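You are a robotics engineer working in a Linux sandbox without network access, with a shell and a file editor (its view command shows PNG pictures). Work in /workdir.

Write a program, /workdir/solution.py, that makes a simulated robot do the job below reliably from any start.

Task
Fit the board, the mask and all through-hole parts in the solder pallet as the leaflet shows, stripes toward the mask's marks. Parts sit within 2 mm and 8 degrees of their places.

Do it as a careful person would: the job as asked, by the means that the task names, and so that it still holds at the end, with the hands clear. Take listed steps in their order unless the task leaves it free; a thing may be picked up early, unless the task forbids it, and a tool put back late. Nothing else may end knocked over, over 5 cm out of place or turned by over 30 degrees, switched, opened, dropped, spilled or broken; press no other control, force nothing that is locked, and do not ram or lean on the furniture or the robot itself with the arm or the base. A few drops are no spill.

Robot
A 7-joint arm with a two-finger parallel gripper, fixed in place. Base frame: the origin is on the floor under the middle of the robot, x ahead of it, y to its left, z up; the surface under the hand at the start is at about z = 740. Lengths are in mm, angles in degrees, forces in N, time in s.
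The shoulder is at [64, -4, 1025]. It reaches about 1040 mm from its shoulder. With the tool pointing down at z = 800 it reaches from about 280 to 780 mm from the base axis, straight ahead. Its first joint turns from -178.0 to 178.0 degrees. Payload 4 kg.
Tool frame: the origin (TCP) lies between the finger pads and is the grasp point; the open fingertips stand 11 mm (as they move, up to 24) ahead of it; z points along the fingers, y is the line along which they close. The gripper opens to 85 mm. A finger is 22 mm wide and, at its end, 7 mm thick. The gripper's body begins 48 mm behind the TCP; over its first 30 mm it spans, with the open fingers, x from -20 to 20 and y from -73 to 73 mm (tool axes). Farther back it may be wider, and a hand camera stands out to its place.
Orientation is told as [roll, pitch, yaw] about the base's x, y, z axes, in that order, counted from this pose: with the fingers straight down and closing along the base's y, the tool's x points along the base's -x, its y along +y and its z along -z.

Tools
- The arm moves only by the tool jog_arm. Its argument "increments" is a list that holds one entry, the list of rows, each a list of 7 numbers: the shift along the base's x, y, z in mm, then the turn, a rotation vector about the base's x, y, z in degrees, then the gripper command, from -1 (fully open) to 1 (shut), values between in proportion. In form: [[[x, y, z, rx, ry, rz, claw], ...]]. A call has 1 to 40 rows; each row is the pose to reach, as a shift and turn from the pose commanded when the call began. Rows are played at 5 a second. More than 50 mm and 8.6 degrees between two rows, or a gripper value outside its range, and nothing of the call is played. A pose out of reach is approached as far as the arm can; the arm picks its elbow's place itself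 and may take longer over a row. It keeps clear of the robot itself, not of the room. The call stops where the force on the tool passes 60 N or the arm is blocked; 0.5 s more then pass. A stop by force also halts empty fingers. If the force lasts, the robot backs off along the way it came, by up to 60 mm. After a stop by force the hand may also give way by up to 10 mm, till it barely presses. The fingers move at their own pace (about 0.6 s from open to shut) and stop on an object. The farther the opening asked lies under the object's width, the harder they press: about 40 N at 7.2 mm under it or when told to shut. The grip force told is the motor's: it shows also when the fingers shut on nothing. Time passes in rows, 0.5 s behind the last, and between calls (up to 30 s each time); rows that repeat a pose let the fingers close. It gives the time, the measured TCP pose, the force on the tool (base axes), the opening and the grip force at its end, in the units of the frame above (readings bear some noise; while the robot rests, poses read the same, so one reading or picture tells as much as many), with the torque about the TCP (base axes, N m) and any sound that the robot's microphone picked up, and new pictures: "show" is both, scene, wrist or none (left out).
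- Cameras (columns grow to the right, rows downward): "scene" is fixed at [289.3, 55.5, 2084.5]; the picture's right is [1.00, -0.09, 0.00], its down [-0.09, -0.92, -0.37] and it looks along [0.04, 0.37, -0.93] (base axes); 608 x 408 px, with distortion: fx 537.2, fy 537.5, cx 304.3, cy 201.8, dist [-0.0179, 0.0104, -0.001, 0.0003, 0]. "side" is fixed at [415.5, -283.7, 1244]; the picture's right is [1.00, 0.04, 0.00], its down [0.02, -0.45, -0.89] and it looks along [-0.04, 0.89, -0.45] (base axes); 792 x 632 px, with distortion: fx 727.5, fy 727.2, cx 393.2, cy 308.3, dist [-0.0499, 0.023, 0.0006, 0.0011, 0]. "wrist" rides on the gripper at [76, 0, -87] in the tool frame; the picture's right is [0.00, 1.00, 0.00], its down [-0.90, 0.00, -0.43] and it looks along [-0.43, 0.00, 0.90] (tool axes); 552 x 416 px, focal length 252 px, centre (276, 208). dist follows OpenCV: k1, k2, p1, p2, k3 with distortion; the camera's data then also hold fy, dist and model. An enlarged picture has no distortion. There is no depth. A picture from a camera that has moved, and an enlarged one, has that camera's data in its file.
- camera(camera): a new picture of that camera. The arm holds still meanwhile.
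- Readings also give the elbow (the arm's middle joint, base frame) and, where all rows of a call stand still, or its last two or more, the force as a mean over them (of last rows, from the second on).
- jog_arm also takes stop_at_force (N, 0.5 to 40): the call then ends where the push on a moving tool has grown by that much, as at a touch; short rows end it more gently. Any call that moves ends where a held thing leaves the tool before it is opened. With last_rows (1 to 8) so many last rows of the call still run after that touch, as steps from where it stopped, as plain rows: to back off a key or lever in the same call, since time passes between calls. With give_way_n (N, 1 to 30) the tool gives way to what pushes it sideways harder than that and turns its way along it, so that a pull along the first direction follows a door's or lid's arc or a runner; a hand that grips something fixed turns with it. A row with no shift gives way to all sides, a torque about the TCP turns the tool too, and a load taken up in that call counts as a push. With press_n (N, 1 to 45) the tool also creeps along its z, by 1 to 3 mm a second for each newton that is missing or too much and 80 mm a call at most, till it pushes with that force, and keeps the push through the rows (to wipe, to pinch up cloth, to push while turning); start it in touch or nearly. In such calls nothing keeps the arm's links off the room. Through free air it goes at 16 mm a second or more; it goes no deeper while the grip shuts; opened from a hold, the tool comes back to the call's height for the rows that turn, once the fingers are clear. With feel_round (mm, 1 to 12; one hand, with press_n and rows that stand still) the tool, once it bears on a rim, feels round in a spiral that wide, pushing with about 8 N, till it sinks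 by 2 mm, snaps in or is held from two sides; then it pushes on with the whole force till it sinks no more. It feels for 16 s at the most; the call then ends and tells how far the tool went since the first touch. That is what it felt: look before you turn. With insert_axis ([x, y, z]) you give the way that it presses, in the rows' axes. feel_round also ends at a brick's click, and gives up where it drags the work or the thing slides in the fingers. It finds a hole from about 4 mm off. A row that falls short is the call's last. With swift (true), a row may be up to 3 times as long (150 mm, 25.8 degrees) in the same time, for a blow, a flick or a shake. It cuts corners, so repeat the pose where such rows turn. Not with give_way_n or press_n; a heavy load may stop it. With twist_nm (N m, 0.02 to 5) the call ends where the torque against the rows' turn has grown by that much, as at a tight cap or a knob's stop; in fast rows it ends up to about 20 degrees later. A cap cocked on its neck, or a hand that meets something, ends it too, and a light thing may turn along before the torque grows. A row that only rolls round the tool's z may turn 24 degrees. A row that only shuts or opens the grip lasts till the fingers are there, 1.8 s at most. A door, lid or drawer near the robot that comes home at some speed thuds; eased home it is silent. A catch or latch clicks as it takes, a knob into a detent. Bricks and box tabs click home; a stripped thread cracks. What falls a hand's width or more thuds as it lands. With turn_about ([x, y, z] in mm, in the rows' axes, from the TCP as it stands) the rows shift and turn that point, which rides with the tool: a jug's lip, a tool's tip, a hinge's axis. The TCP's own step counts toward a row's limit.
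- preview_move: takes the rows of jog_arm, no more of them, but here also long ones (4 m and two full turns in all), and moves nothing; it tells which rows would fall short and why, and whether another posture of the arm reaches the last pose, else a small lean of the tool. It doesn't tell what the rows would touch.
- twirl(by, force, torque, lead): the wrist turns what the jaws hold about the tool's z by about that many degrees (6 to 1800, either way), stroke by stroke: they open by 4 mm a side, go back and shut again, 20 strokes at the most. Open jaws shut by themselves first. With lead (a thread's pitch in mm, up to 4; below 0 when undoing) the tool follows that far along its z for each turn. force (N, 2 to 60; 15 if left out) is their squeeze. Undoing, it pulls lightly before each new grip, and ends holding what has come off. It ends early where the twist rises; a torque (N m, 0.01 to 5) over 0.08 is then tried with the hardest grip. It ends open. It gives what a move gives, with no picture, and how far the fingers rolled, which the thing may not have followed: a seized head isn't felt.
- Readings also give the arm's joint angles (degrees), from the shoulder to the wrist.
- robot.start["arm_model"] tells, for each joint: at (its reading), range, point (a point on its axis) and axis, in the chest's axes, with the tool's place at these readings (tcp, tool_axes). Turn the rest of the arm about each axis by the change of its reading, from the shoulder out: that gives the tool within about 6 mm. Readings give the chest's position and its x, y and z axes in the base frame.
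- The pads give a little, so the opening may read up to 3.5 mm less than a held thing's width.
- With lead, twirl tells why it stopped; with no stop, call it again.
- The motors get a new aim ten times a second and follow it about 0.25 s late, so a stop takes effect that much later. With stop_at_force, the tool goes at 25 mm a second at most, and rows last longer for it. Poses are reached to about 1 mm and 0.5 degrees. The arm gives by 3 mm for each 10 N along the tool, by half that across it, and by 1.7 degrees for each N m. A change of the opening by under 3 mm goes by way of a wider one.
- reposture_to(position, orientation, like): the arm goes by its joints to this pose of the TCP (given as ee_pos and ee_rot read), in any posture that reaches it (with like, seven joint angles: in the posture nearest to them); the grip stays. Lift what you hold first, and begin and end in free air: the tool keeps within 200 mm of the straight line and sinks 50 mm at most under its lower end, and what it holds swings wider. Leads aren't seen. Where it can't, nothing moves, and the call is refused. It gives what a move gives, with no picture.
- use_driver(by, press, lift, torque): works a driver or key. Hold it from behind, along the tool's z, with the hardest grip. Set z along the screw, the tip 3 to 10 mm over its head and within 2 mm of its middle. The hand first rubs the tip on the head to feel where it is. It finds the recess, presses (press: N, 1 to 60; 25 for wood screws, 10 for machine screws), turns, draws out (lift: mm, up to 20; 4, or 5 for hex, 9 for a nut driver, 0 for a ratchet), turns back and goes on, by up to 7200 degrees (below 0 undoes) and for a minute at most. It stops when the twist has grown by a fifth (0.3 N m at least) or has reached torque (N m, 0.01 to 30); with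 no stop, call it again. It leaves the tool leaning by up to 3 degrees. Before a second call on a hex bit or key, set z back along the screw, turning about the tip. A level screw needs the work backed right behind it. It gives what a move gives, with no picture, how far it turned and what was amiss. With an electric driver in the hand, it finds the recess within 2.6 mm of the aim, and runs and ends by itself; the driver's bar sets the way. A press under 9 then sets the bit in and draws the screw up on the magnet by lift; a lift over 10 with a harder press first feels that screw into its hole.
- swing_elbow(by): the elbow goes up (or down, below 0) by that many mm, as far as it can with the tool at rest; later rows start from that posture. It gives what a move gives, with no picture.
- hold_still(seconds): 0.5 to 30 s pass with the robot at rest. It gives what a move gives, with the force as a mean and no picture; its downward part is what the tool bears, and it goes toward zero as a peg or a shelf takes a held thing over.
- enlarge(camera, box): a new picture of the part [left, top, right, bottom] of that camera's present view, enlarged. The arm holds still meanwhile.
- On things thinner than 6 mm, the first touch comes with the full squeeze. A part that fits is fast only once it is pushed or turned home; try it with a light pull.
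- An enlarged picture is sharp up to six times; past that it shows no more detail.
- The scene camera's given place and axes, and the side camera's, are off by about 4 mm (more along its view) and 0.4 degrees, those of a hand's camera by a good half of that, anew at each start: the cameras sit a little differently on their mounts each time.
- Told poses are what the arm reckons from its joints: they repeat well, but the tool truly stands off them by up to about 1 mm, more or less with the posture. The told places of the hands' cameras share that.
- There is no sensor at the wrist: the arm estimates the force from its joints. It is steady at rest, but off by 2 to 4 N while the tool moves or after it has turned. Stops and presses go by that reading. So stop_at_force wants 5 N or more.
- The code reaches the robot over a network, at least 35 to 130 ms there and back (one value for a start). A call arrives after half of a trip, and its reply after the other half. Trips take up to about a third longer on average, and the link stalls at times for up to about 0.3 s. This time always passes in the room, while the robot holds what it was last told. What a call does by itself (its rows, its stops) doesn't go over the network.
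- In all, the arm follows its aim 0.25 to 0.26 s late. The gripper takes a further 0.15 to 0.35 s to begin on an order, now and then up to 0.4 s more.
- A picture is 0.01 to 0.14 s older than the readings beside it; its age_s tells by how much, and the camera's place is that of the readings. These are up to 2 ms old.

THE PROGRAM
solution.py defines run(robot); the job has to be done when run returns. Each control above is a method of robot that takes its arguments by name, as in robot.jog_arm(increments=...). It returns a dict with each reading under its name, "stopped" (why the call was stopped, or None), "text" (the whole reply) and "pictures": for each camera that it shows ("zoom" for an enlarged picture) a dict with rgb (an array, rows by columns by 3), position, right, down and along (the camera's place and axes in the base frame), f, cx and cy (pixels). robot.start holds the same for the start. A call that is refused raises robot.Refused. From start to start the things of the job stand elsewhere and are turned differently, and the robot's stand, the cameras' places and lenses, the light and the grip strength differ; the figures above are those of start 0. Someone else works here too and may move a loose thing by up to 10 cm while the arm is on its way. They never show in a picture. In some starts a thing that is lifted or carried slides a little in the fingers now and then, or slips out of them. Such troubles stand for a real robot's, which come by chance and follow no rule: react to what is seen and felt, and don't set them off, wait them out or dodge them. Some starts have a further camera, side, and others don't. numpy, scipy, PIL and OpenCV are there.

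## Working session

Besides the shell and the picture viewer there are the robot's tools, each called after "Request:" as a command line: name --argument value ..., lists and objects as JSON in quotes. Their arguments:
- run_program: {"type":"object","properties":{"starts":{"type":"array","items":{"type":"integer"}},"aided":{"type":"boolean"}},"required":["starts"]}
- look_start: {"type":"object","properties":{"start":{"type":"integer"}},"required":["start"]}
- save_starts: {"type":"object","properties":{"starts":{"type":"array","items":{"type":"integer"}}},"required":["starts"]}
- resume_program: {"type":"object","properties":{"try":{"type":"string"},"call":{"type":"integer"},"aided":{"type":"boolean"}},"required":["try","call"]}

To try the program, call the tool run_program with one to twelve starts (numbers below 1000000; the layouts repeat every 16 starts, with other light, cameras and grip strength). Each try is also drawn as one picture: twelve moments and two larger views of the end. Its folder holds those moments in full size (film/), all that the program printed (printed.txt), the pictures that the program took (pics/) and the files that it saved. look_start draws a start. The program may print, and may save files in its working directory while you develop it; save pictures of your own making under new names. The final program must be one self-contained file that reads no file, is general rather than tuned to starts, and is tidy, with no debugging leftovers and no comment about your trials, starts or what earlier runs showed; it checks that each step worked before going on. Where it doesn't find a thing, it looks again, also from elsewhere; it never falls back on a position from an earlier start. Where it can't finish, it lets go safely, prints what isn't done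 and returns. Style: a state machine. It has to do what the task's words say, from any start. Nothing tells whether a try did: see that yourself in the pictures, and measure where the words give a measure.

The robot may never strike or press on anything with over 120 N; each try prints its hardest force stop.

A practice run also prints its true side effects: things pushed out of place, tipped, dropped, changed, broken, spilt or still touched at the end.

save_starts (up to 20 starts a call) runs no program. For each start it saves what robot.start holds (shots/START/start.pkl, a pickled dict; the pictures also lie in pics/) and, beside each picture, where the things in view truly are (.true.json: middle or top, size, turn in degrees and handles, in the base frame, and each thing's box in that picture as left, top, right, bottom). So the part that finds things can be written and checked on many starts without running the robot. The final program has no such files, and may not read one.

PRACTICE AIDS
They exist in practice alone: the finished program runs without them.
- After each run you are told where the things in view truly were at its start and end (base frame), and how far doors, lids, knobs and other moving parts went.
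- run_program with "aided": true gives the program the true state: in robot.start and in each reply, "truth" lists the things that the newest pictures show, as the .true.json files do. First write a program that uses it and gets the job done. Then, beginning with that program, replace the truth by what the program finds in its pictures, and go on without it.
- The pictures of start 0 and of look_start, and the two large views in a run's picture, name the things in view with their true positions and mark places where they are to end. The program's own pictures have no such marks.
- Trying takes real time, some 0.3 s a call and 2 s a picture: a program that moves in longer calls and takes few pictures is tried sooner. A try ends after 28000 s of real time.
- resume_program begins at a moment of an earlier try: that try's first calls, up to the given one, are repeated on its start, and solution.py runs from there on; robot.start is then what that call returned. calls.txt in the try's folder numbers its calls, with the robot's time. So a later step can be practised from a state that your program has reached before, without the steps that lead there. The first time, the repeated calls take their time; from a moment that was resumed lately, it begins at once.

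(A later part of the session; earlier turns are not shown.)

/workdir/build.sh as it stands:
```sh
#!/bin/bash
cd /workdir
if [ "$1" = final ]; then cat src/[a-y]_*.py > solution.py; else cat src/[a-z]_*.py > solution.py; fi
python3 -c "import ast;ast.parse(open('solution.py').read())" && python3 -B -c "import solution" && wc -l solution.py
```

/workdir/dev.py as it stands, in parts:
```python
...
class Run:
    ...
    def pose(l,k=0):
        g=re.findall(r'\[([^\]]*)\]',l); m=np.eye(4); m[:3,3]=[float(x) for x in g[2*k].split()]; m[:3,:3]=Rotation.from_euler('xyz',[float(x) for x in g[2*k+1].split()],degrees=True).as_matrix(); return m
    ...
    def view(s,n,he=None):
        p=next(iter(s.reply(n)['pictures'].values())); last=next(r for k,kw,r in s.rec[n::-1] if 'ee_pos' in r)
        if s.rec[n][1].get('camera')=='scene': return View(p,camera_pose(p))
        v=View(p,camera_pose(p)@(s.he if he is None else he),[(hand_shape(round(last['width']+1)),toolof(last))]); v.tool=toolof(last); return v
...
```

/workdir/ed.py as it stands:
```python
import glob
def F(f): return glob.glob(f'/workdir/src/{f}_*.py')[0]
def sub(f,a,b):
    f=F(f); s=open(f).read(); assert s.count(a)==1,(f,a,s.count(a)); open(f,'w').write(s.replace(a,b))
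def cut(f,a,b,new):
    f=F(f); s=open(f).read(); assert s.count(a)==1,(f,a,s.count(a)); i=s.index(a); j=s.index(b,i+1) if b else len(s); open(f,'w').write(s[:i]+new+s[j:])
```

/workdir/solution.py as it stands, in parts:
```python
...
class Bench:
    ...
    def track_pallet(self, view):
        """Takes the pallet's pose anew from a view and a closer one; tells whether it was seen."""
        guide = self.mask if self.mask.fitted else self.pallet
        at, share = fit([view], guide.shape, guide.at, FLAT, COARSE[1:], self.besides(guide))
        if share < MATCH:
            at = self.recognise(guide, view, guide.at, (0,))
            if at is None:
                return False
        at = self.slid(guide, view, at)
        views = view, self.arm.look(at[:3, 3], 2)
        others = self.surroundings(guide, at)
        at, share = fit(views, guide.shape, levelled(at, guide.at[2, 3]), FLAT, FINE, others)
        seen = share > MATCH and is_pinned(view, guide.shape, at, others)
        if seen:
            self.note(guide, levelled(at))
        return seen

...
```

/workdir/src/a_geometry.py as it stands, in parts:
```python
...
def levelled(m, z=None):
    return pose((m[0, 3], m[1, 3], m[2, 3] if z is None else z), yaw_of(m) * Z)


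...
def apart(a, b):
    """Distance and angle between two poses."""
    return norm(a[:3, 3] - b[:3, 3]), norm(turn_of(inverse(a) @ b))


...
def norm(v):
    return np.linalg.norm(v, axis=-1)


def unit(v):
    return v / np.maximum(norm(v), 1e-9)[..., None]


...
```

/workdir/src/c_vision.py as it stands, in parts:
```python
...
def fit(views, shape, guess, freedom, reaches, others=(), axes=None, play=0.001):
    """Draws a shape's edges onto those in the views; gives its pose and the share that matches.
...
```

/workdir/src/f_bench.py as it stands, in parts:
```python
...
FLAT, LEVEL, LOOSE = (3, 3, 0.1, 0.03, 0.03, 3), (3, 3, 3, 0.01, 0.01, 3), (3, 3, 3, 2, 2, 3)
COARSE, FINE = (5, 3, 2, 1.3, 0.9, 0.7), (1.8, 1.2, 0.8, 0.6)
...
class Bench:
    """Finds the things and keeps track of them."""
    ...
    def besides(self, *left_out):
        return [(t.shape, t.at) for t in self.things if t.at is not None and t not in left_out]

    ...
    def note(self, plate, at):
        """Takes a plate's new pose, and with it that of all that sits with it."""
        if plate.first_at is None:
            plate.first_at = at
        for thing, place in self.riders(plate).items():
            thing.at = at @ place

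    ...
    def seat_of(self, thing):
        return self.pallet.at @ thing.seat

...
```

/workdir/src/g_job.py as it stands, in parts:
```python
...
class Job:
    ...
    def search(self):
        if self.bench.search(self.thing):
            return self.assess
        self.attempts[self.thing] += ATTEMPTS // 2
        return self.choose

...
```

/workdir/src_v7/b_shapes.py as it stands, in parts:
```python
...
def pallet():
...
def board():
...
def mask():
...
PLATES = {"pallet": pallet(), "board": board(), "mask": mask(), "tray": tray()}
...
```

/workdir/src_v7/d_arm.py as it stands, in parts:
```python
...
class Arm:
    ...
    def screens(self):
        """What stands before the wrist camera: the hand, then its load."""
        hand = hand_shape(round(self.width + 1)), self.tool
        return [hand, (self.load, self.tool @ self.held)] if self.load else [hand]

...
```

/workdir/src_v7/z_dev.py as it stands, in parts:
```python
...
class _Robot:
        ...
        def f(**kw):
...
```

```bash
cd /workdir && ./build.sh final; L=runs/034_start60808/log.txt; a=$(grep -n "== ALIGN 1 mask" $L | head -1 | cut -d: -f1); b=$(grep -n "== APPROACH 2" $L | head -1 | cut -d: -f1); sed -n "$a,${b}p" $L | grep "height_left\|==\|in_hand\|fit pallet\|find_pose" | cut -c1-130 | head -50; grep height_left $L | awk '{printf "%s ", $4}'; echo; for d in runs/03[0134]_*; do echo -n "${d##*start}:"; grep -A12 "== INSERT [01] " $d/log.txt | grep height_left | awk '{printf " %s", $4}'; echo -n "; "; done
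```

```text
2026 solution.py
 50 == ALIGN 1 mask t 108.0
 51    in_hand mask = [289.45 564.03 795.63] [ -0.03   0.1  -39.73] slid [0.29 0.3  0.25] [0.16 0.   0.09] 
 51      fit pallet = ([331.15 615.2  738.7 ] [  0.     0.   -39.83], 0.77) d [-0.    1.73  0.  ] [ 0.    0.   -0.26] 
 52      fit pallet = ([331.1  615.25 738.7 ] [  0.     0.   -39.84], 0.86) d [-0.07 -0.    0.  ] [ 0.    0.   -0.01] 
 52 == INSERT 1 mask t 108.0
 55    height_left = 5.81  
 55 == COAX 1 mask t 116.1
 55    height_left = 5.81  
 55 == CARRY 1 mask t 116.1
 57 == ALIGN 1 mask t 120.4
 58    in_hand mask = [289.8  566.64 797.84] [  0.34   0.4  -39.99] slid [ 0.47 -0.55 -0.52] [ 0.32 -0.03  0.08] 0.7s
 58      fit pallet = ([331.02 615.35 738.7 ] [  0.     0.   -39.79], 0.79) d [-0.13  0.03 -0.  ] [0.   0.   0.06] 
 59      fit pallet = ([331.01 615.38 738.7 ] [  0.     0.   -39.81], 0.87) d [-0.03  0.02 -0.  ] [ 0.    0.   -0.02] 
 59 == INSERT 1 mask t 120.4
 64    height_left = 6.82  
 64 == COAX 1 mask t 132.3
 64    height_left = 6.82  
 65    height_left = 2.72  
 65 == CARRY 1 mask t 149.2
 68 == ALIGN 1 mask t 155.1
 69    in_hand mask = [288.36 565.22 795.73] [ -0.62   0.51 -38.55] slid [-0.4  -0.47  0.34] [ 1.14 -0.36 -0.35] 0.6s
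 69      fit pallet = ([330.23 615.73 738.7 ] [  0.     0.   -39.86], 0.80) d [-0.82 -0.23 -0.  ] [ 0.    0.   -0.06] 
 70      fit pallet = ([330.2  615.72 738.7 ] [  0.     0.   -39.87], 0.87) d [-0.02 -0.03  0.  ] [ 0.    0.   -0.01] 
 70 == INSERT 1 mask t 155.1
 73    height_left = 6.69  
 73 == COAX 1 mask t 163.6
 73    height_left = 6.69  
 74    height_left = 1.89  
 74 == RELEASE 1 mask t 180.4
 77 == REVIEW 1 mask t 186.2
 80      fit pallet = ([328.26 614.08 738.75] [  0.     0.01 -39.51], 0.87) d [0.94 0.06 0.06] [ 0.    0.01 -0.39] 
 80      fit pallet = ([328.27 614.09 738.75] [ -0.    -0.   140.47], 0.83) d [-0.94 -0.08  0.05] [-0.   -0.   -0.41] 
 80      fit pallet = ([328.25 614.06 738.79] [  0.     0.01 -39.51], 0.87) d [ 0.   -0.02  0.04] [ 0.    0.01 -0.  ] 
 80 == LOCATE 1 mask t 189.7
 90      find_pose mask = ([328.92 613.04 750.32] [  0.06   0.15 -39.5 ], 0.76, 1.39)  35.7s
 90 == ASSESS 1 mask t 204.7
 90 == CHOOSE 1 mask t 204.7
 90 == APPROACH 2 transformer t 204.7
1.26 5.81 5.81 6.82 6.82 2.72 6.69 6.69 1.89 1.40 1.31 1.14 1.07 0.74 1.25 1.31 1.45 1.24 1.23 1.42 1.45 1.41 1.55 1.30 
40001: 0.54 0.23; 40104: 0.64 0.25; 40207: 4.97 4.97 0.40 0.09; 40296: 0.10 0.58; 40411: 0.43 0.39; 40508: 0.63 0.10; 40613: 0.62 0.47; 40706: -0.01 -0.20; 40810: 0.39 0.51; 40912: 0.59 0.36; 41022: 0.62 0.74; 41135: 0.63 0.64; 50003: 0.72 0.65; 50116: 0.48 5.37 5.37 4.17 4.17 0.27; 50215: 0.88 0.43; 50313: 0.67 0.29; 50413: 0.22 0.44; 50500: 0.66 0.52; 50611: 0.67 0.01; 50711: 0.87 0.59; 50809: 0.68 0.48; 50902: 0.43 4.43 4.43 -0.12; 51005: 6.19 6.19 -0.63 0.40; 51106: 0.08 4.03 4.03 0.40; 60202: 0.35 0.58; 60808: 1.37 1.63; 41135: 0.20 0.40; 60303: 0.71 0.54; 60404: 0.52 0.57; 60808: 1.26 5.81 5.81 6.82 6.82 6.69 6.69 1.89; 
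```

```bash
cd /workdir && cat > t44.py <<'E'
import os; os.environ['OMP_NUM_THREADS']=os.environ['OPENBLAS_NUM_THREADS']='1'
from dev import *
from multiprocessing import Pool
cv2.setNumThreads(0)
def one(name):
    r=Run(name); out=[]; st=None; done=set()
    for i,l in enumerate(r.log):
        m=re.search(r'(\d+) == (\w+) (\S+)',l)
        if m: st,step=m[2],m[3]
        if 'in_hand' in l: H=r.pose(l)
        if 'fit pallet' in l: P=r.pose(l)
        if st=='ALIGN' and step in ('0','1') and 'track_pallet = True' in l and step not in done:
            done.add(step); n=int(l.split()[0]); b=Bench(None); b.board.fitted=step=='1'; b.note(b.pallet,levelled(P))
            vs=[r.view(n-1),r.view(n)]
            for v in vs: v.screens.append((PLATES['board' if step=='0' else 'mask'],H))
            at,sh=fit(vs,b.pallet.shape,b.pallet.at,LEVEL,FINE,b.besides(b.pallet)); s0=fit(vs,b.pallet.shape,b.pallet.at,FLAT,FINE,b.besides(b.pallet))[1]
            h=next((x.split()[3] for x in r.log[i:i+14] if 'height_left' in x),'-')
            out.append(f'{np.round((at-P)[:3,3],1)} {s0:.2f}>{sh:.2f} h {h}')
    return f'{name} z {P[2,3]:.1f} '+' | '.join(out)
names=['%d.%s'%(int(d[5:8]),d.split('start')[1]) for d in sorted(glob.glob('runs/03[0134]_*'))]
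print('\n'.join(Pool(2).map(one,names,1)))
E
python3 t44.py
```

```text
30.40001 z 739.8 [ 0.1  0.1 -0.2] 0.99>0.99 h 0.54 | [ 0.2  0.2 -0.3] 0.95>0.95 h 0.23
30.40104 z 739.8 [ 0.1  0.1 -0.3] 0.99>0.99 h 0.64 | [ 0.   0.  -0.1] 0.94>0.94 h 0.25
30.40207 z 739.5 [ 0. -0.  0.] 0.99>0.99 h 4.97 | [ 0.1  0.1 -0.1] 0.92>0.92 h 0.09
30.40296 z 739.8 [ 0.1  0.2 -0.3] 0.99>0.99 h 0.10 | [ 0.1  0.2 -0.2] 0.92>0.92 h 0.58
30.40411 z 740.0 [ 0.1  0.2 -0.3] 0.99>0.99 h 0.43 | [ 0.  0. -0.] 0.93>0.93 h 0.39
30.40508 z 739.9 [ 0.1  0.1 -0.2] 0.98>0.98 h 0.63 | [ 0.2  0.1 -0.3] 0.98>0.98 h 0.10
30.40613 z 739.8 [ 0.1  0.1 -0.2] 0.99>0.99 h 0.62 | [ 0.1  0.1 -0.2] 0.90>0.90 h 0.47
30.40706 z 739.4 [ 0.1  0.1 -0.3] 0.98>0.98 h -0.01 | [ 0.6  0.3 -0.6] 0.89>0.88 h -0.20
30.40810 z 739.8 [ 0.   0.1 -0.2] 0.97>0.97 h 0.39 | [ 0.1  0.1 -0.2] 0.92>0.92 h 0.51
30.40912 z 739.8 [ 0.   0.1 -0.1] 0.99>0.99 h 0.59 | [-0.  0.  0.] 0.89>0.89 h 0.36
30.41022 z 739.8 [ 0.1  0.1 -0.3] 0.99>0.99 h 0.62 | [ 0.1  0.1 -0.3] 0.98>0.98 h 0.74
30.41135 z 740.0 [ 0.1  0.1 -0.2] 0.99>0.99 h 0.63 | [ 0.1  0.2 -0.3] 0.90>0.89 h 0.64
31.50003 z 739.5 [-0. -0.  0.] 0.99>0.99 h 0.72 | [-0.1 -0.1  0.2] 0.98>0.98 h 0.65
31.50116 z 740.1 [ 0.   0.1 -0.2] 0.97>0.97 h 0.48 | [ 0.1  0.1 -0.1] 0.91>0.91 h 5.37
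31.50215 z 739.6 [ 0.1  0.1 -0.1] 0.99>0.99 h 0.88 | [-0.1 -0.1  0.1] 0.98>0.98 h 0.43
31.50313 z 739.8 [ 0.1  0.3 -0.5] 0.99>0.99 h 0.67 | [ 0.1  0.1 -0.2] 0.91>0.91 h 0.29
31.50413 z 740.4 [ 0.  0. -0.] 0.98>0.98 h 0.22 | [-0.1 -0.1  0.1] 0.95>0.95 h 0.44
31.50500 z 740.0 [ 0.   0.1 -0.2] 0.98>0.98 h 0.66 | [ 0.1  0.2 -0.3] 0.97>0.97 h 0.52
31.50611 z 740.2 [ 0.   0.  -0.1] 0.98>0.99 h 0.67 | [ 0.2  0.3 -0.4] 0.98>0.97 h 0.01
31.50711 z 740.0 [ 0.   0.  -0.1] 0.98>0.98 h 0.87 | [ 0.1  0.  -0.1] 0.92>0.93 h 0.59
31.50809 z 739.5 [-0.1 -0.1  0.1] 0.99>0.99 h 0.68 | [-0. -0.  0.] 0.90>0.90 h 0.48
31.50902 z 739.6 [ 0.  0. -0.] 1.00>1.00 h 0.43 | [ 0.1  0.  -0.1] 0.97>0.96 h 4.43
31.51005 z 739.8 [-0.1 -0.   0.1] 0.98>0.98 h 6.19 | [-0. -0.  0.] 0.93>0.93 h 0.40
31.51106 z 739.7 [ 0.   0.1 -0.1] 0.98>0.98 h 0.08 | [-0.1 -0.1  0.2] 0.92>0.92 h 4.03
33.60202 z 739.7 [ 0.   0.1 -0.2] 0.98>0.98 h 0.35 | [ 0.1  0.2 -0.3] 0.96>0.96 h 0.58
33.60808 z 738.6 [-0.1 -0.1  0.3] 0.99>0.98 h 1.37 | [-1.6 -0.4  1.6] 0.87>0.98 h 1.63
34.41135 z 740.0 [ 0.1  0.1 -0.2] 0.99>0.99 h 0.20 | [ 0.1  0.2 -0.3] 0.89>0.89 h 0.40
34.60303 z 739.9 [ 0.   0.  -0.1] 0.99>0.99 h 0.71 | [ 0.1  0.1 -0.2] 0.92>0.92 h 0.54
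34.60404 z 739.9 [ 0.   0.1 -0.1] 0.98>0.98 h 0.52 | [-0.1 -0.1  0.1] 0.92>0.92 h 0.57
34.60808 z 738.8 [-0.  -0.2  0.3] 0.98>0.98 h 1.26 | [-0.2 -0.1  0.2] 0.86>0.86 h 5.81
```

```bash
cd /workdir && cat > t45.py <<'E'
import os; os.environ['OMP_NUM_THREADS']=os.environ['OPENBLAS_NUM_THREADS']='1'
from dev import *
from multiprocessing import Pool
cv2.setNumThreads(0)
def one(name):
    r=Run(name); out=[]; st=None
    for i,l in enumerate(r.log):
        m=re.search(r'(\d+) == (\w+) (\S+)',l)
        if m: st,step=m[2],int(m[3]) if m[3]!='None' else 17
        if 'in_hand' in l: H=r.pose(l)
        if 'track_pallet = True' in l:
            n=int(l.split()[0]); b=Bench(None); P=r.pose(r.log[i-1]); steps=[b.board,b.mask,*b.parts]
            for t in steps[:step]: t.fitted=True
            g=b.mask if b.mask.fitted else b.pallet; b.note(g,levelled(P))
            vs=[r.view(n-1),r.view(n)]
            if st=='ALIGN':
                for v in vs: v.screens.append((steps[step].shape,H))
            elif step<17: steps[step].at=b.seat_of(steps[step])
            s=unit(vs[0].eye-g.at[:3,3]); f=[fit(vs,g.shape,pose(d*s)@g.at,FLAT,FINE,b.besides(g)) for d in (0,-1.8,1.8)]
            sc=[x[1]-apart(x[0],g.at)[0]/50 for x in f]; k=int(np.argmax(sc))
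            out.append((name,n,st,step,k,(f[k][0]-g.at)[:3,3],np.array([x[1] for x in f])))
            if st=='INSPECT': break
    return out
names=['%d.%s'%(int(d[5:8]),d.split('start')[1]) for d in sorted(glob.glob('runs/03[0134]_*'))]
res=sum(Pool(2).map(one,names,1),[]); print(len(res))
for o in res:
    if norm(o[5])>.5: print(*o)
E
time python3 t45.py | tail -50
```

```text
1058
33.60808 51 ALIGN 1 2 [-1.6  -0.45  1.7 ] [0.87 0.88 0.98]
34.60808 52 ALIGN 1 2 [-1.76 -0.39  1.74] [0.86 0.87 0.97]
34.60808 59 ALIGN 1 2 [-1.63 -0.43  1.71] [0.87 0.89 0.98]
34.60808 70 ALIGN 1 2 [-1.7  -0.39  1.72] [0.87 0.86 0.98]
real	1m36.912s
user	2m58.096s
sys	0m1.972s
```

```bash
cd /workdir && python3 - <<'E'
from ed import *
sub('f','''        at, share = fit(views, guide.shape, levelled(at, guide.at[2, 3]), FLAT, FINE, others)
''','''        start, sight = levelled(at, guide.at[2, 3]), unit(view.eye - at[:3, 3])
        fits = [fit(views, guide.shape, pose(nearer * sight) @ start, FLAT, FINE, others) for nearer in (0, -1.8, 1.8)]
        at, share = max(fits, key=lambda result: result[1] - apart(result[0], start)[0] / 50)
''')
E
./build.sh final && cp solution.py final_v8.py && rm -rf src_v8 && cp -r src src_v8; awk 'length>120' solution.py; grep -n -i "truth\|open(\|pickle\|imwrite\|debug\|trial\|_log" solution.py; grep -n "def track_pallet" -A20 solution.py
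```

```text
2028 solution.py
1665:    def track_pallet(self, view):
1666-        """Takes the pallet's pose anew from a view and a closer one; tells whether it was seen."""
1667-        guide = self.mask if self.mask.fitted else self.pallet
1668-        at, share = fit([view], guide.shape, guide.at, FLAT, COARSE[1:], self.besides(guide))
1669-        if share < MATCH:
1670-            at = self.recognise(guide, view, guide.at, (0,))
1671-            if at is None:
1672-                return False
1673-        at = self.slid(guide, view, at)
1674-        views = view, self.arm.look(at[:3, 3], 2)
1675-        others = self.surroundings(guide, at)
1676-        start, sight = levelled(at, guide.at[2, 3]), unit(view.eye - at[:3, 3])
1677-        fits = [fit(views, guide.shape, pose(nearer * sight) @ start, FLAT, FINE, others) for nearer in (0, -1.8, 1.8)]
1678-        at, share = max(fits, key=lambda result: result[1] - apart(result[0], start)[0] / 50)
1679-        seen = share > MATCH and is_pinned(view, guide.shape, at, others)
1680-        if seen:
1681-            self.note(guide, levelled(at))
1682-        return seen
1683-
1684-    def track_tray(self, view):
1685-        """Takes the tray's pose anew from a view; tells whether it was seen."""
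```

Request:
run_program --starts '[70001,70102,70203,70300,70400,70501,70602,70703,70804,70905,71006,71112]'

```text
start 70001: the program ran to its end; ended at 826 s after 457 calls; force stops 0; side effects: none; picture: runs/035_start70001/film.png
truly, at the start (base frame, mm): black solder pallet middle [357.0, 650.0, 751.0], turned -50.0 degrees; green power board middle [33.0, 735.0, 754.0], turned -43.0 degrees; beige placing mask middle [167.0, 874.0, 754.0], turned -40.0 degrees; blue transformer middle [572.0, 454.0, 762.0], turned -69.0 degrees; large black capacitor middle [521.0, 435.0, 765.0], turned -69.0 degrees; large black capacitor middle [541.0, 384.0, 765.0], turned -69.0 degrees; large black capacitor middle [560.0, 334.0, 765.0], turned -69.0 degrees; purple capacitor middle [615.0, 342.0, 761.0], turned -69.0 degrees; purple capacitor middle [630.0, 303.0, 761.0], turned -69.0 degrees; upright ring choke middle [596.0, 391.0, 764.0], turned -69.0 degrees; yellow film capacitor middle [579.0, 285.0, 758.0], turned -69.0 degrees; yellow film capacitor middle [540.0, 270.0, 758.0], turned -69.0 degrees; black power relay middle [482.0, 420.0, 758.0], turned -69.0 degrees; black power relay middle [501.0, 369.0, 758.0], turned -69.0 degrees; black power relay middle [521.0, 319.0, 758.0], turned -69.0 degrees; grey screw terminal middle [445.0, 405.0, 757.0], turned -69.0 degrees
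truly, at the end (base frame, mm): black solder pallet middle [357.0, 650.0, 751.0], turned -50.0 degrees; green power board middle [357.0, 650.0, 764.0], turned -50.0 degrees; beige placing mask middle [357.0, 650.0, 766.0], turned -50.0 degrees; blue transformer middle [344.0, 741.0, 765.0], turned -49.0 degrees; large black capacitor middle [380.0, 698.0, 768.0], turned -49.0 degrees; large black capacitor middle [410.0, 663.0, 768.0], turned -49.0 degrees; large black capacitor middle [440.0, 628.0, 768.0], turned -50.0 degrees; purple capacitor middle [399.0, 614.0, 764.0], turned -49.0 degrees; purple capacitor middle [421.0, 588.0, 764.0], turned -49.0 degrees; upright ring choke middle [312.0, 716.0, 767.0], turned -50.0 degrees; yellow film capacitor middle [284.0, 698.0, 761.0], turned -50.0 degrees; yellow film capacitor middle [311.0, 665.0, 761.0], turned -49.0 degrees; black power relay middle [338.0, 634.0, 761.0], turned -49.0 degrees; black power relay middle [393.0, 570.0, 761.0], turned -50.0 degrees; black power relay middle [365.0, 602.0, 761.0], turned -50.0 degrees; grey screw terminal middle [285.0, 644.0, 760.0], turned -50.0 degrees
All is fitted.

start 70102: the program ran to its end; ended at 737 s after 423 calls; force stops 0; side effects: none; picture: runs/035_start70102/film.png
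truly, at the start (base frame, mm): black solder pallet middle [353.0, 620.0, 751.0], turned -43.0 degrees; green power board middle [27.0, 719.0, 754.0], turned -49.0 degrees; beige placing mask middle [189.0, 860.0, 754.0], turned -33.0 degrees; blue transformer middle [510.0, 452.0, 762.0], turned -58.0 degrees; large black capacitor middle [464.0, 424.0, 765.0], turned -58.0 degrees; large black capacitor middle [493.0, 378.0, 765.0], turned -58.0 degrees; large black capacitor middle [522.0, 332.0, 765.0], turned -58.0 degrees; purple capacitor middle [574.0, 351.0, 761.0], turned -58.0 degrees; purple capacitor middle [596.0, 315.0, 761.0], turned -58.0 degrees; upright ring choke middle [546.0, 395.0, 764.0], turned -58.0 degrees; yellow film capacitor middle [549.0, 288.0, 758.0], turned -58.0 degrees; yellow film capacitor middle [513.0, 266.0, 758.0], turned -58.0 degrees; black power relay middle [429.0, 401.0, 758.0], turned -58.0 degrees; black power relay middle [457.0, 356.0, 758.0], turned -58.0 degrees; black power relay middle [486.0, 310.0, 758.0], turned -58.0 degrees; grey screw terminal middle [395.0, 380.0, 757.0], turned -58.0 degrees
truly, at the end (base frame, mm): black solder pallet middle [352.0, 620.0, 751.0], turned -43.0 degrees; green power board middle [352.0, 620.0, 764.0], turned -43.0 degrees; beige placing mask middle [352.0, 620.0, 766.0], turned -43.0 degrees; blue transformer middle [328.0, 708.0, 765.0], turned -43.0 degrees; large black capacitor middle [369.0, 670.0, 768.0], turned -42.0 degrees; large black capacitor middle [402.0, 639.0, 768.0], turned -43.0 degrees; large black capacitor middle [436.0, 607.0, 768.0], turned -43.0 degrees; purple capacitor middle [397.0, 589.0, 764.0], turned -42.0 degrees; purple capacitor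 middle [422.0, 566.0, 764.0], turned -42.0 degrees; upright ring choke middle [299.0, 680.0, 767.0], turned -43.0 degrees; yellow film capacitor middle [274.0, 659.0, 761.0], turned -43.0 degrees; yellow film capacitor middle [305.0, 630.0, 761.0], turned -43.0 degrees; black power relay middle [335.0, 602.0, 761.0], turned -43.0 degrees; black power relay middle [397.0, 544.0, 761.0], turned -43.0 degrees; black power relay middle [366.0, 573.0, 761.0], turned -42.0 degrees; grey screw terminal middle [281.0, 605.0, 760.0], turned -43.0 degrees
All is fitted.

start 70203: the program ran to its end; ended at 885 s after 465 calls; force stops 0; side effects: none; picture: runs/035_start70203/film.png
truly, at the start (base frame, mm): black solder pallet middle [312.0, 605.0, 751.0], turned -56.0 degrees; green power board middle [1.0, 748.0, 754.0], turned -43.0 degrees; beige placing mask middle [151.0, 868.0, 754.0], turned -43.0 degrees; blue transformer middle [511.0, 470.0, 762.0], turned -51.0 degrees; large black capacitor middle [470.0, 436.0, 765.0], turned -51.0 degrees; large black capacitor middle [504.0, 394.0, 765.0], turned -51.0 degrees; large black capacitor middle [538.0, 353.0, 765.0], turned -51.0 degrees; purple capacitor middle [587.0, 377.0, 761.0], turned -51.0 degrees; purple capacitor middle [614.0, 345.0, 761.0], turned -51.0 degrees; upright ring choke middle [555.0, 418.0, 764.0], turned -51.0 degrees; yellow film capacitor middle [571.0, 312.0, 758.0], turned -51.0 degrees; yellow film capacitor middle [539.0, 286.0, 758.0], turned -51.0 degrees; black power relay middle [437.0, 410.0, 758.0], turned -51.0 degrees; black power relay middle [471.0, 368.0, 758.0], turned -51.0 degrees; black power relay middle [506.0, 326.0, 758.0], turned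 -51.0 degrees; grey screw terminal middle [406.0, 384.0, 757.0], turned -51.0 degrees
truly, at the end (base frame, mm): black solder pallet middle [312.0, 605.0, 751.0], turned -56.0 degrees; green power board middle [312.0, 605.0, 764.0], turned -56.0 degrees; beige placing mask middle [312.0, 605.0, 766.0], turned -56.0 degrees; blue transformer middle [307.0, 697.0, 765.0], turned -55.0 degrees; large black capacitor middle [339.0, 651.0, 768.0], turned -56.0 degrees; large black capacitor middle [365.0, 613.0, 768.0], turned -55.0 degrees; large black capacitor middle [391.0, 575.0, 768.0], turned -55.0 degrees; purple capacitor middle [349.0, 565.0, 764.0], turned -55.0 degrees; purple capacitor middle [368.0, 537.0, 764.0], turned -55.0 degrees; upright ring choke middle [273.0, 676.0, 767.0], turned -56.0 degrees; yellow film capacitor middle [243.0, 660.0, 761.0], turned -56.0 degrees; yellow film capacitor middle [268.0, 626.0, 761.0], turned -56.0 degrees; black power relay middle [291.0, 591.0, 761.0], turned -56.0 degrees; black power relay middle [339.0, 522.0, 761.0], turned -56.0 degrees; black power relay middle [315.0, 557.0, 761.0], turned -56.0 degrees; grey screw terminal middle [239.0, 607.0, 760.0], turned -56.0 degrees
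All is fitted.

start 70300: the program ran to its end; ended at 569 s after 365 calls; force stops 0; side effects: none; picture: runs/035_start70300/film.png
truly, at the start (base frame, mm): black solder pallet middle [312.0, 618.0, 751.0], turned -52.0 degrees; green power board middle [29.0, 734.0, 754.0], turned -45.0 degrees; beige placing mask middle [163.0, 854.0, 754.0], turned -44.0 degrees; blue transformer middle [486.0, 472.0, 762.0], turned -50.0 degrees; large black capacitor middle [445.0, 437.0, 765.0], turned -50.0 degrees; large black capacitor middle [480.0, 396.0, 765.0], turned -50.0 degrees; large black capacitor middle [515.0, 355.0, 765.0], turned -50.0 degrees; purple capacitor middle [564.0, 381.0, 761.0], turned -50.0 degrees; purple capacitor middle [591.0, 349.0, 761.0], turned -50.0 degrees; upright ring choke middle [530.0, 420.0, 764.0], turned -50.0 degrees; yellow film capacitor middle [548.0, 315.0, 758.0], turned -50.0 degrees; yellow film capacitor middle [516.0, 288.0, 758.0], turned -50.0 degrees; black power relay middle [413.0, 410.0, 758.0], turned -50.0 degrees; black power relay middle [448.0, 369.0, 758.0], turned -50.0 degrees; black power relay middle [483.0, 328.0, 758.0], turned -50.0 degrees; grey screw terminal middle [382.0, 384.0, 757.0], turned -50.0 degrees
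truly, at the end (base frame, mm): black solder pallet middle [312.0, 618.0, 751.0], turned -52.0 degrees; green power board middle [312.0, 619.0, 764.0], turned -52.0 degrees; beige placing mask middle [312.0, 619.0, 766.0], turned -52.0 degrees; blue transformer middle [302.0, 710.0, 765.0], turned -52.0 degrees; large black capacitor middle [336.0, 666.0, 768.0], turned -52.0 degrees; large black capacitor middle [365.0, 629.0, 768.0], turned -52.0 degrees; large black capacitor middle [393.0, 593.0, 768.0], turned -52.0 degrees; purple capacitor middle [351.0, 581.0, 764.0], turned -52.0 degrees; purple capacitor middle [373.0, 554.0, 764.0], turned -52.0 degrees; upright ring choke middle [269.0, 687.0, 767.0], turned -52.0 degrees; yellow film capacitor middle [240.0, 670.0, 761.0], turned -53.0 degrees; yellow film capacitor middle [266.0, 637.0, 761.0], turned -52.0 degrees; black power relay middle [292.0, 603.0, 761.0], turned -52.0 degrees; black power relay middle [344.0, 537.0, 761.0], turned -52.0 degrees; black power relay middle [318.0, 571.0, 761.0], turned -52.0 degrees; grey screw terminal middle [239.0, 616.0, 760.0], turned -52.0 degrees
All is fitted.

start 70400: the program ran to its end; ended at 567 s after 360 calls; force stops 0; side effects: none; picture: runs/035_start70400/film.png
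truly, at the start (base frame, mm): black solder pallet middle [341.0, 608.0, 751.0], turned -47.0 degrees; green power board middle [36.0, 730.0, 754.0], turned -49.0 degrees; beige placing mask middle [178.0, 859.0, 754.0], turned -47.0 degrees; blue transformer middle [533.0, 482.0, 762.0], turned -35.0 degrees; large black capacitor middle [502.0, 438.0, 765.0], turned -35.0 degrees; large black capacitor middle [546.0, 407.0, 765.0], turned -35.0 degrees; large black capacitor middle [590.0, 376.0, 765.0], turned -35.0 degrees; purple capacitor middle [631.0, 414.0, 761.0], turned -35.0 degrees; purple capacitor middle [666.0, 390.0, 761.0], turned -35.0 degrees; upright ring choke middle [588.0, 443.0, 764.0], turned -35.0 degrees; yellow film capacitor middle [633.0, 347.0, 758.0], turned -35.0 degrees; yellow film capacitor middle [609.0, 312.0, 758.0], turned -35.0 degrees; black power relay middle [478.0, 404.0, 758.0], turned -35.0 degrees; black power relay middle [522.0, 373.0, 758.0], turned -35.0 degrees; black power relay middle [566.0, 342.0, 758.0], turned -35.0 degrees; grey screw terminal middle [455.0, 371.0, 757.0], turned -35.0 degrees
truly, at the end (base frame, mm): black solder pallet middle [341.0, 608.0, 751.0], turned -47.0 degrees; green power board middle [341.0, 608.0, 764.0], turned -47.0 degrees; beige placing mask middle [341.0, 608.0, 766.0], turned -47.0 degrees; blue transformer middle [323.0, 698.0, 765.0], turned -47.0 degrees; large black capacitor middle [361.0, 657.0, 768.0], turned -47.0 degrees; large black capacitor middle [393.0, 624.0, 768.0], turned -46.0 degrees; large black capacitor middle [424.0, 590.0, 768.0], turned -46.0 degrees; purple capacitor middle [384.0, 575.0, 764.0], turned -46.0 degrees; purple capacitor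 middle [407.0, 550.0, 764.0], turned -47.0 degrees; upright ring choke middle [292.0, 672.0, 767.0], turned -47.0 degrees; yellow film capacitor middle [265.0, 652.0, 761.0], turned -47.0 degrees; yellow film capacitor middle [294.0, 622.0, 761.0], turned -47.0 degrees; black power relay middle [323.0, 591.0, 761.0], turned -47.0 degrees; black power relay middle [380.0, 530.0, 761.0], turned -47.0 degrees; black power relay middle [352.0, 561.0, 761.0], turned -47.0 degrees; grey screw terminal middle [269.0, 598.0, 760.0], turned -47.0 degrees
All is fitted.

start 70501: the program ran to its end; ended at 809 s after 450 calls; force stops 0; side effects: none; picture: runs/035_start70501/film.png
truly, at the start (base frame, mm): black solder pallet middle [306.0, 584.0, 751.0], turned -45.0 degrees; green power board middle [42.0, 719.0, 754.0], turned -52.0 degrees; beige placing mask middle [160.0, 871.0, 754.0], turned -45.0 degrees; blue transformer middle [545.0, 499.0, 762.0], turned -24.0 degrees; large black capacitor middle [523.0, 449.0, 765.0], turned -24.0 degrees; large black capacitor middle [572.0, 427.0, 765.0], turned -24.0 degrees; large black capacitor middle [622.0, 405.0, 765.0], turned -24.0 degrees; purple capacitor middle [655.0, 449.0, 761.0], turned -24.0 degrees; purple capacitor middle [693.0, 432.0, 761.0], turned -24.0 degrees; upright ring choke middle [607.0, 471.0, 764.0], turned -24.0 degrees; yellow film capacitor middle [669.0, 384.0, 758.0], turned -24.0 degrees; yellow film capacitor middle [652.0, 345.0, 758.0], turned -24.0 degrees; black power relay middle [506.0, 411.0, 758.0], turned -24.0 degrees; black power relay middle [555.0, 389.0, 758.0], turned -24.0 degrees; black power relay middle [604.0, 367.0, 758.0],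 turned -24.0 degrees; grey screw terminal middle [489.0, 375.0, 757.0], turned -24.0 degrees
truly, at the end (base frame, mm): black solder pallet middle [306.0, 584.0, 751.0], turned -45.0 degrees; green power board middle [306.0, 584.0, 764.0], turned -45.0 degrees; beige placing mask middle [306.0, 584.0, 766.0], turned -45.0 degrees; blue transformer middle [285.0, 673.0, 765.0], turned -45.0 degrees; large black capacitor middle [325.0, 633.0, 768.0], turned -45.0 degrees; large black capacitor middle [357.0, 601.0, 768.0], turned -45.0 degrees; large black capacitor middle [390.0, 568.0, 768.0], turned -45.0 degrees; purple capacitor middle [350.0, 551.0, 764.0], turned -45.0 degrees; purple capacitor middle [374.0, 527.0, 764.0], turned -45.0 degrees; upright ring choke middle [256.0, 646.0, 767.0], turned 135.0 degrees; yellow film capacitor middle [229.0, 626.0, 761.0], turned -45.0 degrees; yellow film capacitor middle [259.0, 596.0, 761.0], turned -45.0 degrees; black power relay middle [289.0, 566.0, 761.0], turned -45.0 degrees; black power relay middle [348.0, 506.0, 761.0], turned -45.0 degrees; black power relay middle [318.0, 537.0, 761.0], turned -45.0 degrees; grey screw terminal middle [235.0, 572.0, 760.0], turned -45.0 degrees
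All is fitted.

start 70602: the program ran to its end; ended at 593 s after 367 calls; force stops 0; side effects: none; picture: runs/035_start70602/film.png
truly, at the start (base frame, mm): black solder pallet middle [295.0, 595.0, 751.0], turned -45.0 degrees; green power board middle [42.0, 719.0, 754.0], turned -48.0 degrees; beige placing mask middle [170.0, 863.0, 754.0], turned -45.0 degrees; blue transformer middle [466.0, 424.0, 762.0], turned -28.0 degrees; large black capacitor middle [440.0, 376.0, 765.0], turned -28.0 degrees; large black capacitor middle [488.0, 351.0, 765.0], turned -28.0 degrees; large black capacitor middle [536.0, 326.0, 765.0], turned -28.0 degrees; purple capacitor middle [572.0, 368.0, 761.0], turned -28.0 degrees; purple capacitor middle [609.0, 348.0, 761.0], turned -28.0 degrees; upright ring choke middle [526.0, 392.0, 764.0], turned -28.0 degrees; yellow film capacitor middle [582.0, 301.0, 758.0], turned -28.0 degrees; yellow film capacitor middle [562.0, 264.0, 758.0], turned -28.0 degrees; black power relay middle [421.0, 339.0, 758.0], turned -28.0 degrees; black power relay middle [468.0, 314.0, 758.0], turned -28.0 degrees; black power relay middle [516.0, 289.0, 758.0], turned -28.0 degrees; grey screw terminal middle [402.0, 304.0, 757.0], turned -28.0 degrees
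truly, at the end (base frame, mm): black solder pallet middle [295.0, 595.0, 751.0], turned -45.0 degrees; green power board middle [295.0, 595.0, 764.0], turned -45.0 degrees; beige placing mask middle [295.0, 595.0, 766.0], turned -45.0 degrees; blue transformer middle [274.0, 684.0, 765.0], turned -45.0 degrees; large black capacitor middle [314.0, 645.0, 768.0], turned -45.0 degrees; large black capacitor middle [346.0, 612.0, 768.0], turned -45.0 degrees; large black capacitor middle [378.0, 579.0, 768.0], turned -45.0 degrees; purple capacitor middle [339.0, 562.0, 764.0], turned -45.0 degrees; purple capacitor middle [363.0, 538.0, 764.0], turned -45.0 degrees; upright ring choke middle [245.0, 658.0, 767.0], turned -45.0 degrees; yellow film capacitor middle [218.0, 638.0, 761.0], turned -45.0 degrees; yellow film capacitor middle [247.0, 608.0, 761.0], turned -45.0 degrees; black power relay middle [277.0, 578.0, 761.0], turned -45.0 degrees; black power relay middle [336.0, 518.0, 761.0], turned -45.0 degrees; black power relay middle [307.0, 548.0, 761.0], turned -45.0 degrees; grey screw terminal middle [223.0, 584.0, 760.0], turned -45.0 degrees
All is fitted.

start 70703: the program ran to its end; ended at 574 s after 365 calls; force stops 0; side effects: none; picture: runs/035_start70703/film.png
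truly, at the start (base frame, mm): black solder pallet middle [340.0, 634.0, 751.0], turned -36.0 degrees; green power board middle [20.0, 752.0, 754.0], turned -40.0 degrees; beige placing mask middle [173.0, 862.0, 754.0], turned -43.0 degrees; blue transformer middle [469.0, 435.0, 762.0], turned -29.0 degrees; large black capacitor middle [443.0, 387.0, 765.0], turned -29.0 degrees; large black capacitor middle [490.0, 361.0, 765.0], turned -29.0 degrees; large black capacitor middle [537.0, 335.0, 765.0], turned -29.0 degrees; purple capacitor middle [574.0, 376.0, 761.0], turned -29.0 degrees; purple capacitor middle [610.0, 355.0, 761.0], turned -29.0 degrees; upright ring choke middle [528.0, 401.0, 764.0], turned -29.0 degrees; yellow film capacitor middle [582.0, 309.0, 758.0], turned -29.0 degrees; yellow film capacitor middle [562.0, 273.0, 758.0], turned -29.0 degrees; black power relay middle [422.0, 351.0, 758.0], turned -29.0 degrees; black power relay middle [469.0, 324.0, 758.0], turned -29.0 degrees; black power relay middle [516.0, 298.0, 758.0], turned -29.0 degrees; grey screw terminal middle [402.0, 316.0, 757.0], turned -29.0 degrees
truly, at the end (base frame, mm): black solder pallet middle [340.0, 635.0, 751.0], turned -36.0 degrees; green power board middle [340.0, 635.0, 764.0], turned -36.0 degrees; beige placing mask middle [340.0, 635.0, 766.0], turned -36.0 degrees; blue transformer middle [306.0, 720.0, 765.0], turned -36.0 degrees; large black capacitor middle [350.0, 687.0, 768.0], turned -36.0 degrees; large black capacitor middle [387.0, 659.0, 768.0], turned -35.0 degrees; large black capacitor middle [424.0, 632.0, 768.0], turned -35.0 degrees; purple capacitor middle [388.0, 609.0, 764.0], turned -35.0 degrees; purple capacitor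 middle [416.0, 589.0, 764.0], turned -36.0 degrees; upright ring choke middle [280.0, 689.0, 767.0], turned -37.0 degrees; yellow film capacitor middle [257.0, 665.0, 761.0], turned -36.0 degrees; yellow film capacitor middle [291.0, 639.0, 761.0], turned -36.0 degrees; black power relay middle [325.0, 615.0, 761.0], turned -36.0 degrees; black power relay middle [392.0, 565.0, 761.0], turned -36.0 degrees; black power relay middle [359.0, 590.0, 761.0], turned -37.0 degrees; grey screw terminal middle [271.0, 612.0, 760.0], turned -36.0 degrees
All is fitted.

start 70804: the program ran to its end; ended at 562 s after 366 calls; force stops 0; side effects: none; picture: runs/035_start70804/film.png
truly, at the start (base frame, mm): black solder pallet middle [296.0, 578.0, 751.0], turned -41.0 degrees; green power board middle [44.0, 738.0, 754.0], turned -31.0 degrees; beige placing mask middle [194.0, 859.0, 754.0], turned -45.0 degrees; blue transformer middle [498.0, 467.0, 762.0], turned -32.0 degrees; large black capacitor middle [470.0, 421.0, 765.0], turned -32.0 degrees; large black capacitor middle [516.0, 393.0, 765.0], turned -32.0 degrees; large black capacitor middle [562.0, 365.0, 765.0], turned -32.0 degrees; purple capacitor middle [600.0, 404.0, 761.0], turned -32.0 degrees; purple capacitor middle [636.0, 382.0, 761.0], turned -32.0 degrees; upright ring choke middle [556.0, 432.0, 764.0], turned -32.0 degrees; yellow film capacitor middle [606.0, 338.0, 758.0], turned -32.0 degrees; yellow film capacitor middle [584.0, 302.0, 758.0], turned -32.0 degrees; black power relay middle [448.0, 386.0, 758.0], turned -32.0 degrees; black power relay middle [494.0, 357.0, 758.0], turned -32.0 degrees; black power relay middle [540.0, 329.0, 758.0],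 turned -32.0 degrees; grey screw terminal middle [427.0, 352.0, 757.0], turned -32.0 degrees
truly, at the end (base frame, mm): black solder pallet middle [296.0, 578.0, 751.0], turned -41.0 degrees; green power board middle [297.0, 578.0, 764.0], turned -41.0 degrees; beige placing mask middle [296.0, 578.0, 766.0], turned -41.0 degrees; blue transformer middle [270.0, 666.0, 765.0], turned -41.0 degrees; large black capacitor middle [312.0, 629.0, 768.0], turned -41.0 degrees; large black capacitor middle [346.0, 599.0, 768.0], turned -41.0 degrees; large black capacitor middle [381.0, 568.0, 768.0], turned -41.0 degrees; purple capacitor middle [342.0, 549.0, 764.0], turned -41.0 degrees; purple capacitor middle [368.0, 526.0, 764.0], turned -41.0 degrees; upright ring choke middle [242.0, 637.0, 767.0], turned -41.0 degrees; yellow film capacitor middle [217.0, 615.0, 761.0], turned -42.0 degrees; yellow film capacitor middle [249.0, 588.0, 761.0], turned -41.0 degrees; black power relay middle [280.0, 560.0, 761.0], turned -41.0 degrees; black power relay middle [344.0, 504.0, 761.0], turned -41.0 degrees; black power relay middle [312.0, 532.0, 761.0], turned -41.0 degrees; grey screw terminal middle [226.0, 562.0, 760.0], turned -41.0 degrees
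All is fitted.

start 70905: the program ran to its end; ended at 667 s after 389 calls; force stops 0; side effects: none; picture: runs/035_start70905/film.png
truly, at the start (base frame, mm): black solder pallet middle [369.0, 636.0, 751.0], turned -49.0 degrees; green power board middle [49.0, 762.0, 754.0], turned -46.0 degrees; beige placing mask middle [192.0, 871.0, 754.0], turned -41.0 degrees; blue transformer middle [485.0, 466.0, 762.0], turned -41.0 degrees; large black capacitor middle [449.0, 425.0, 765.0], turned -41.0 degrees; large black capacitor middle [490.0, 389.0, 765.0], turned -41.0 degrees; large black capacitor middle [531.0, 354.0, 765.0], turned -41.0 degrees; purple capacitor middle [576.0, 387.0, 761.0], turned -41.0 degrees; purple capacitor middle [607.0, 359.0, 761.0], turned -41.0 degrees; upright ring choke middle [536.0, 421.0, 764.0], turned -41.0 degrees; yellow film capacitor middle [570.0, 320.0, 758.0], turned -41.0 degrees; yellow film capacitor middle [543.0, 288.0, 758.0], turned -41.0 degrees; black power relay middle [422.0, 393.0, 758.0], turned -41.0 degrees; black power relay middle [463.0, 358.0, 758.0], turned -41.0 degrees; black power relay middle [504.0, 322.0, 758.0], turned -41.0 degrees; grey screw terminal middle [396.0, 363.0, 757.0], turned -41.0 degrees
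truly, at the end (base frame, mm): black solder pallet middle [369.0, 637.0, 751.0], turned -49.0 degrees; green power board middle [369.0, 637.0, 764.0], turned -49.0 degrees; beige placing mask middle [370.0, 637.0, 766.0], turned -49.0 degrees; blue transformer middle [354.0, 727.0, 765.0], turned -49.0 degrees; large black capacitor middle [391.0, 685.0, 768.0], turned -49.0 degrees; large black capacitor middle [422.0, 650.0, 768.0], turned -49.0 degrees; large black capacitor middle [452.0, 616.0, 768.0], turned -49.0 degrees; purple capacitor middle [411.0, 601.0, 764.0], turned -49.0 degrees; purple capacitor middle [434.0, 576.0, 764.0], turned -49.0 degrees; upright ring choke middle [323.0, 702.0, 767.0], turned -49.0 degrees; yellow film capacitor middle [295.0, 684.0, 761.0], turned -49.0 degrees; yellow film capacitor middle [324.0, 652.0, 761.0], turned -49.0 degrees; black power relay middle [351.0, 620.0, 761.0], turned -49.0 degrees; black power relay middle [406.0, 558.0, 761.0], turned -49.0 degrees; black power relay middle [379.0, 589.0, 761.0], turned -49.0 degrees; grey screw terminal middle [297.0, 630.0, 760.0], turned -49.0 degrees
All is fitted.

start 71006: the program ran to its end; ended at 587 s after 362 calls; force stops 0; side effects: none; picture: runs/035_start71006/film.png
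truly, at the start (base frame, mm): black solder pallet middle [311.0, 583.0, 751.0], turned -44.0 degrees; green power board middle [20.0, 754.0, 754.0], turned -46.0 degrees; beige placing mask middle [180.0, 849.0, 754.0], turned -40.0 degrees; blue transformer middle [515.0, 463.0, 762.0], turned -45.0 degrees; large black capacitor middle [477.0, 425.0, 765.0], turned -45.0 degrees; large black capacitor middle [515.0, 387.0, 765.0], turned -45.0 degrees; large black capacitor middle [553.0, 349.0, 765.0], turned -45.0 degrees; purple capacitor middle [599.0, 378.0, 761.0], turned -45.0 degrees; purple capacitor middle [629.0, 348.0, 761.0], turned -45.0 degrees; upright ring choke middle [563.0, 415.0, 764.0], turned -45.0 degrees; yellow film capacitor middle [589.0, 312.0, 758.0], turned -45.0 degrees; yellow film capacitor middle [559.0, 282.0, 758.0], turned -45.0 degrees; black power relay middle [447.0, 396.0, 758.0], turned -45.0 degrees; black power relay middle [485.0, 358.0, 758.0], turned -45.0 degrees; black power relay middle [523.0, 319.0, 758.0], turned -45.0 degrees; grey screw terminal middle [418.0, 368.0, 757.0], turned -45.0 degrees
truly, at the end (base frame, mm): black solder pallet middle [311.0, 583.0, 751.0], turned -45.0 degrees; green power board middle [311.0, 583.0, 764.0], turned -45.0 degrees; beige placing mask middle [311.0, 583.0, 766.0], turned -45.0 degrees; blue transformer middle [289.0, 672.0, 765.0], turned -44.0 degrees; large black capacitor middle [329.0, 633.0, 768.0], turned -45.0 degrees; large black capacitor middle [362.0, 600.0, 768.0], turned -44.0 degrees; large black capacitor middle [395.0, 568.0, 768.0], turned -44.0 degrees; purple capacitor middle [356.0, 551.0, 764.0], turned -44.0 degrees; purple capacitor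 middle [380.0, 527.0, 764.0], turned -44.0 degrees; upright ring choke middle [260.0, 645.0, 767.0], turned -45.0 degrees; yellow film capacitor middle [234.0, 624.0, 761.0], turned -45.0 degrees; yellow film capacitor middle [264.0, 595.0, 761.0], turned -45.0 degrees; black power relay middle [293.0, 565.0, 761.0], turned -45.0 degrees; black power relay middle [354.0, 507.0, 761.0], turned -45.0 degrees; black power relay middle [324.0, 536.0, 761.0], turned -45.0 degrees; grey screw terminal middle [240.0, 571.0, 760.0], turned -45.0 degrees
All is fitted.

start 71112: the program ran to its end; ended at 748 s after 408 calls; force stops 0; side effects: none; picture: runs/035_start71112/film.png
truly, at the start (base frame, mm): black solder pallet middle [330.0, 612.0, 751.0], turned -39.0 degrees; green power board middle [38.0, 727.0, 754.0], turned -45.0 degrees; beige placing mask middle [154.0, 868.0, 754.0], turned -42.0 degrees; blue transformer middle [567.0, 517.0, 762.0], turned -49.0 degrees; large black capacitor middle [526.0, 482.0, 765.0], turned -49.0 degrees; large black capacitor middle [561.0, 441.0, 765.0], turned -49.0 degrees; large black capacitor middle [596.0, 400.0, 765.0], turned -49.0 degrees; purple capacitor middle [645.0, 426.0, 761.0], turned -49.0 degrees; purple capacitor middle [672.0, 394.0, 761.0], turned -49.0 degrees; upright ring choke middle [611.0, 465.0, 764.0], turned -49.0 degrees; yellow film capacitor middle [630.0, 360.0, 758.0], turned -49.0 degrees; yellow film capacitor middle [598.0, 333.0, 758.0], turned -49.0 degrees; black power relay middle [494.0, 454.0, 758.0], turned -49.0 degrees; black power relay middle [529.0, 413.0, 758.0], turned -49.0 degrees; black power relay middle [564.0, 372.0, 758.0],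 turned -49.0 degrees; grey screw terminal middle [464.0, 428.0, 757.0], turned -49.0 degrees
truly, at the end (base frame, mm): black solder pallet middle [330.0, 612.0, 751.0], turned -39.0 degrees; green power board middle [330.0, 612.0, 764.0], turned -39.0 degrees; beige placing mask middle [330.0, 612.0, 766.0], turned -39.0 degrees; blue transformer middle [301.0, 699.0, 765.0], turned -39.0 degrees; large black capacitor middle [344.0, 663.0, 768.0], turned -39.0 degrees; large black capacitor middle [379.0, 634.0, 768.0], turned -39.0 degrees; large black capacitor middle [415.0, 605.0, 768.0], turned -40.0 degrees; purple capacitor middle [377.0, 584.0, 764.0], turned -39.0 degrees; purple capacitor middle [403.0, 563.0, 764.0], turned -39.0 degrees; upright ring choke middle [274.0, 669.0, 767.0], turned -39.0 degrees; yellow film capacitor middle [249.0, 647.0, 761.0], turned -40.0 degrees; yellow film capacitor middle [282.0, 620.0, 761.0], turned -40.0 degrees; black power relay middle [314.0, 593.0, 761.0], turned -40.0 degrees; black power relay middle [379.0, 539.0, 761.0], turned -39.0 degrees; black power relay middle [346.0, 566.0, 761.0], turned -40.0 degrees; grey screw terminal middle [260.0, 593.0, 760.0], turned -39.0 degrees
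All is fitted.
```

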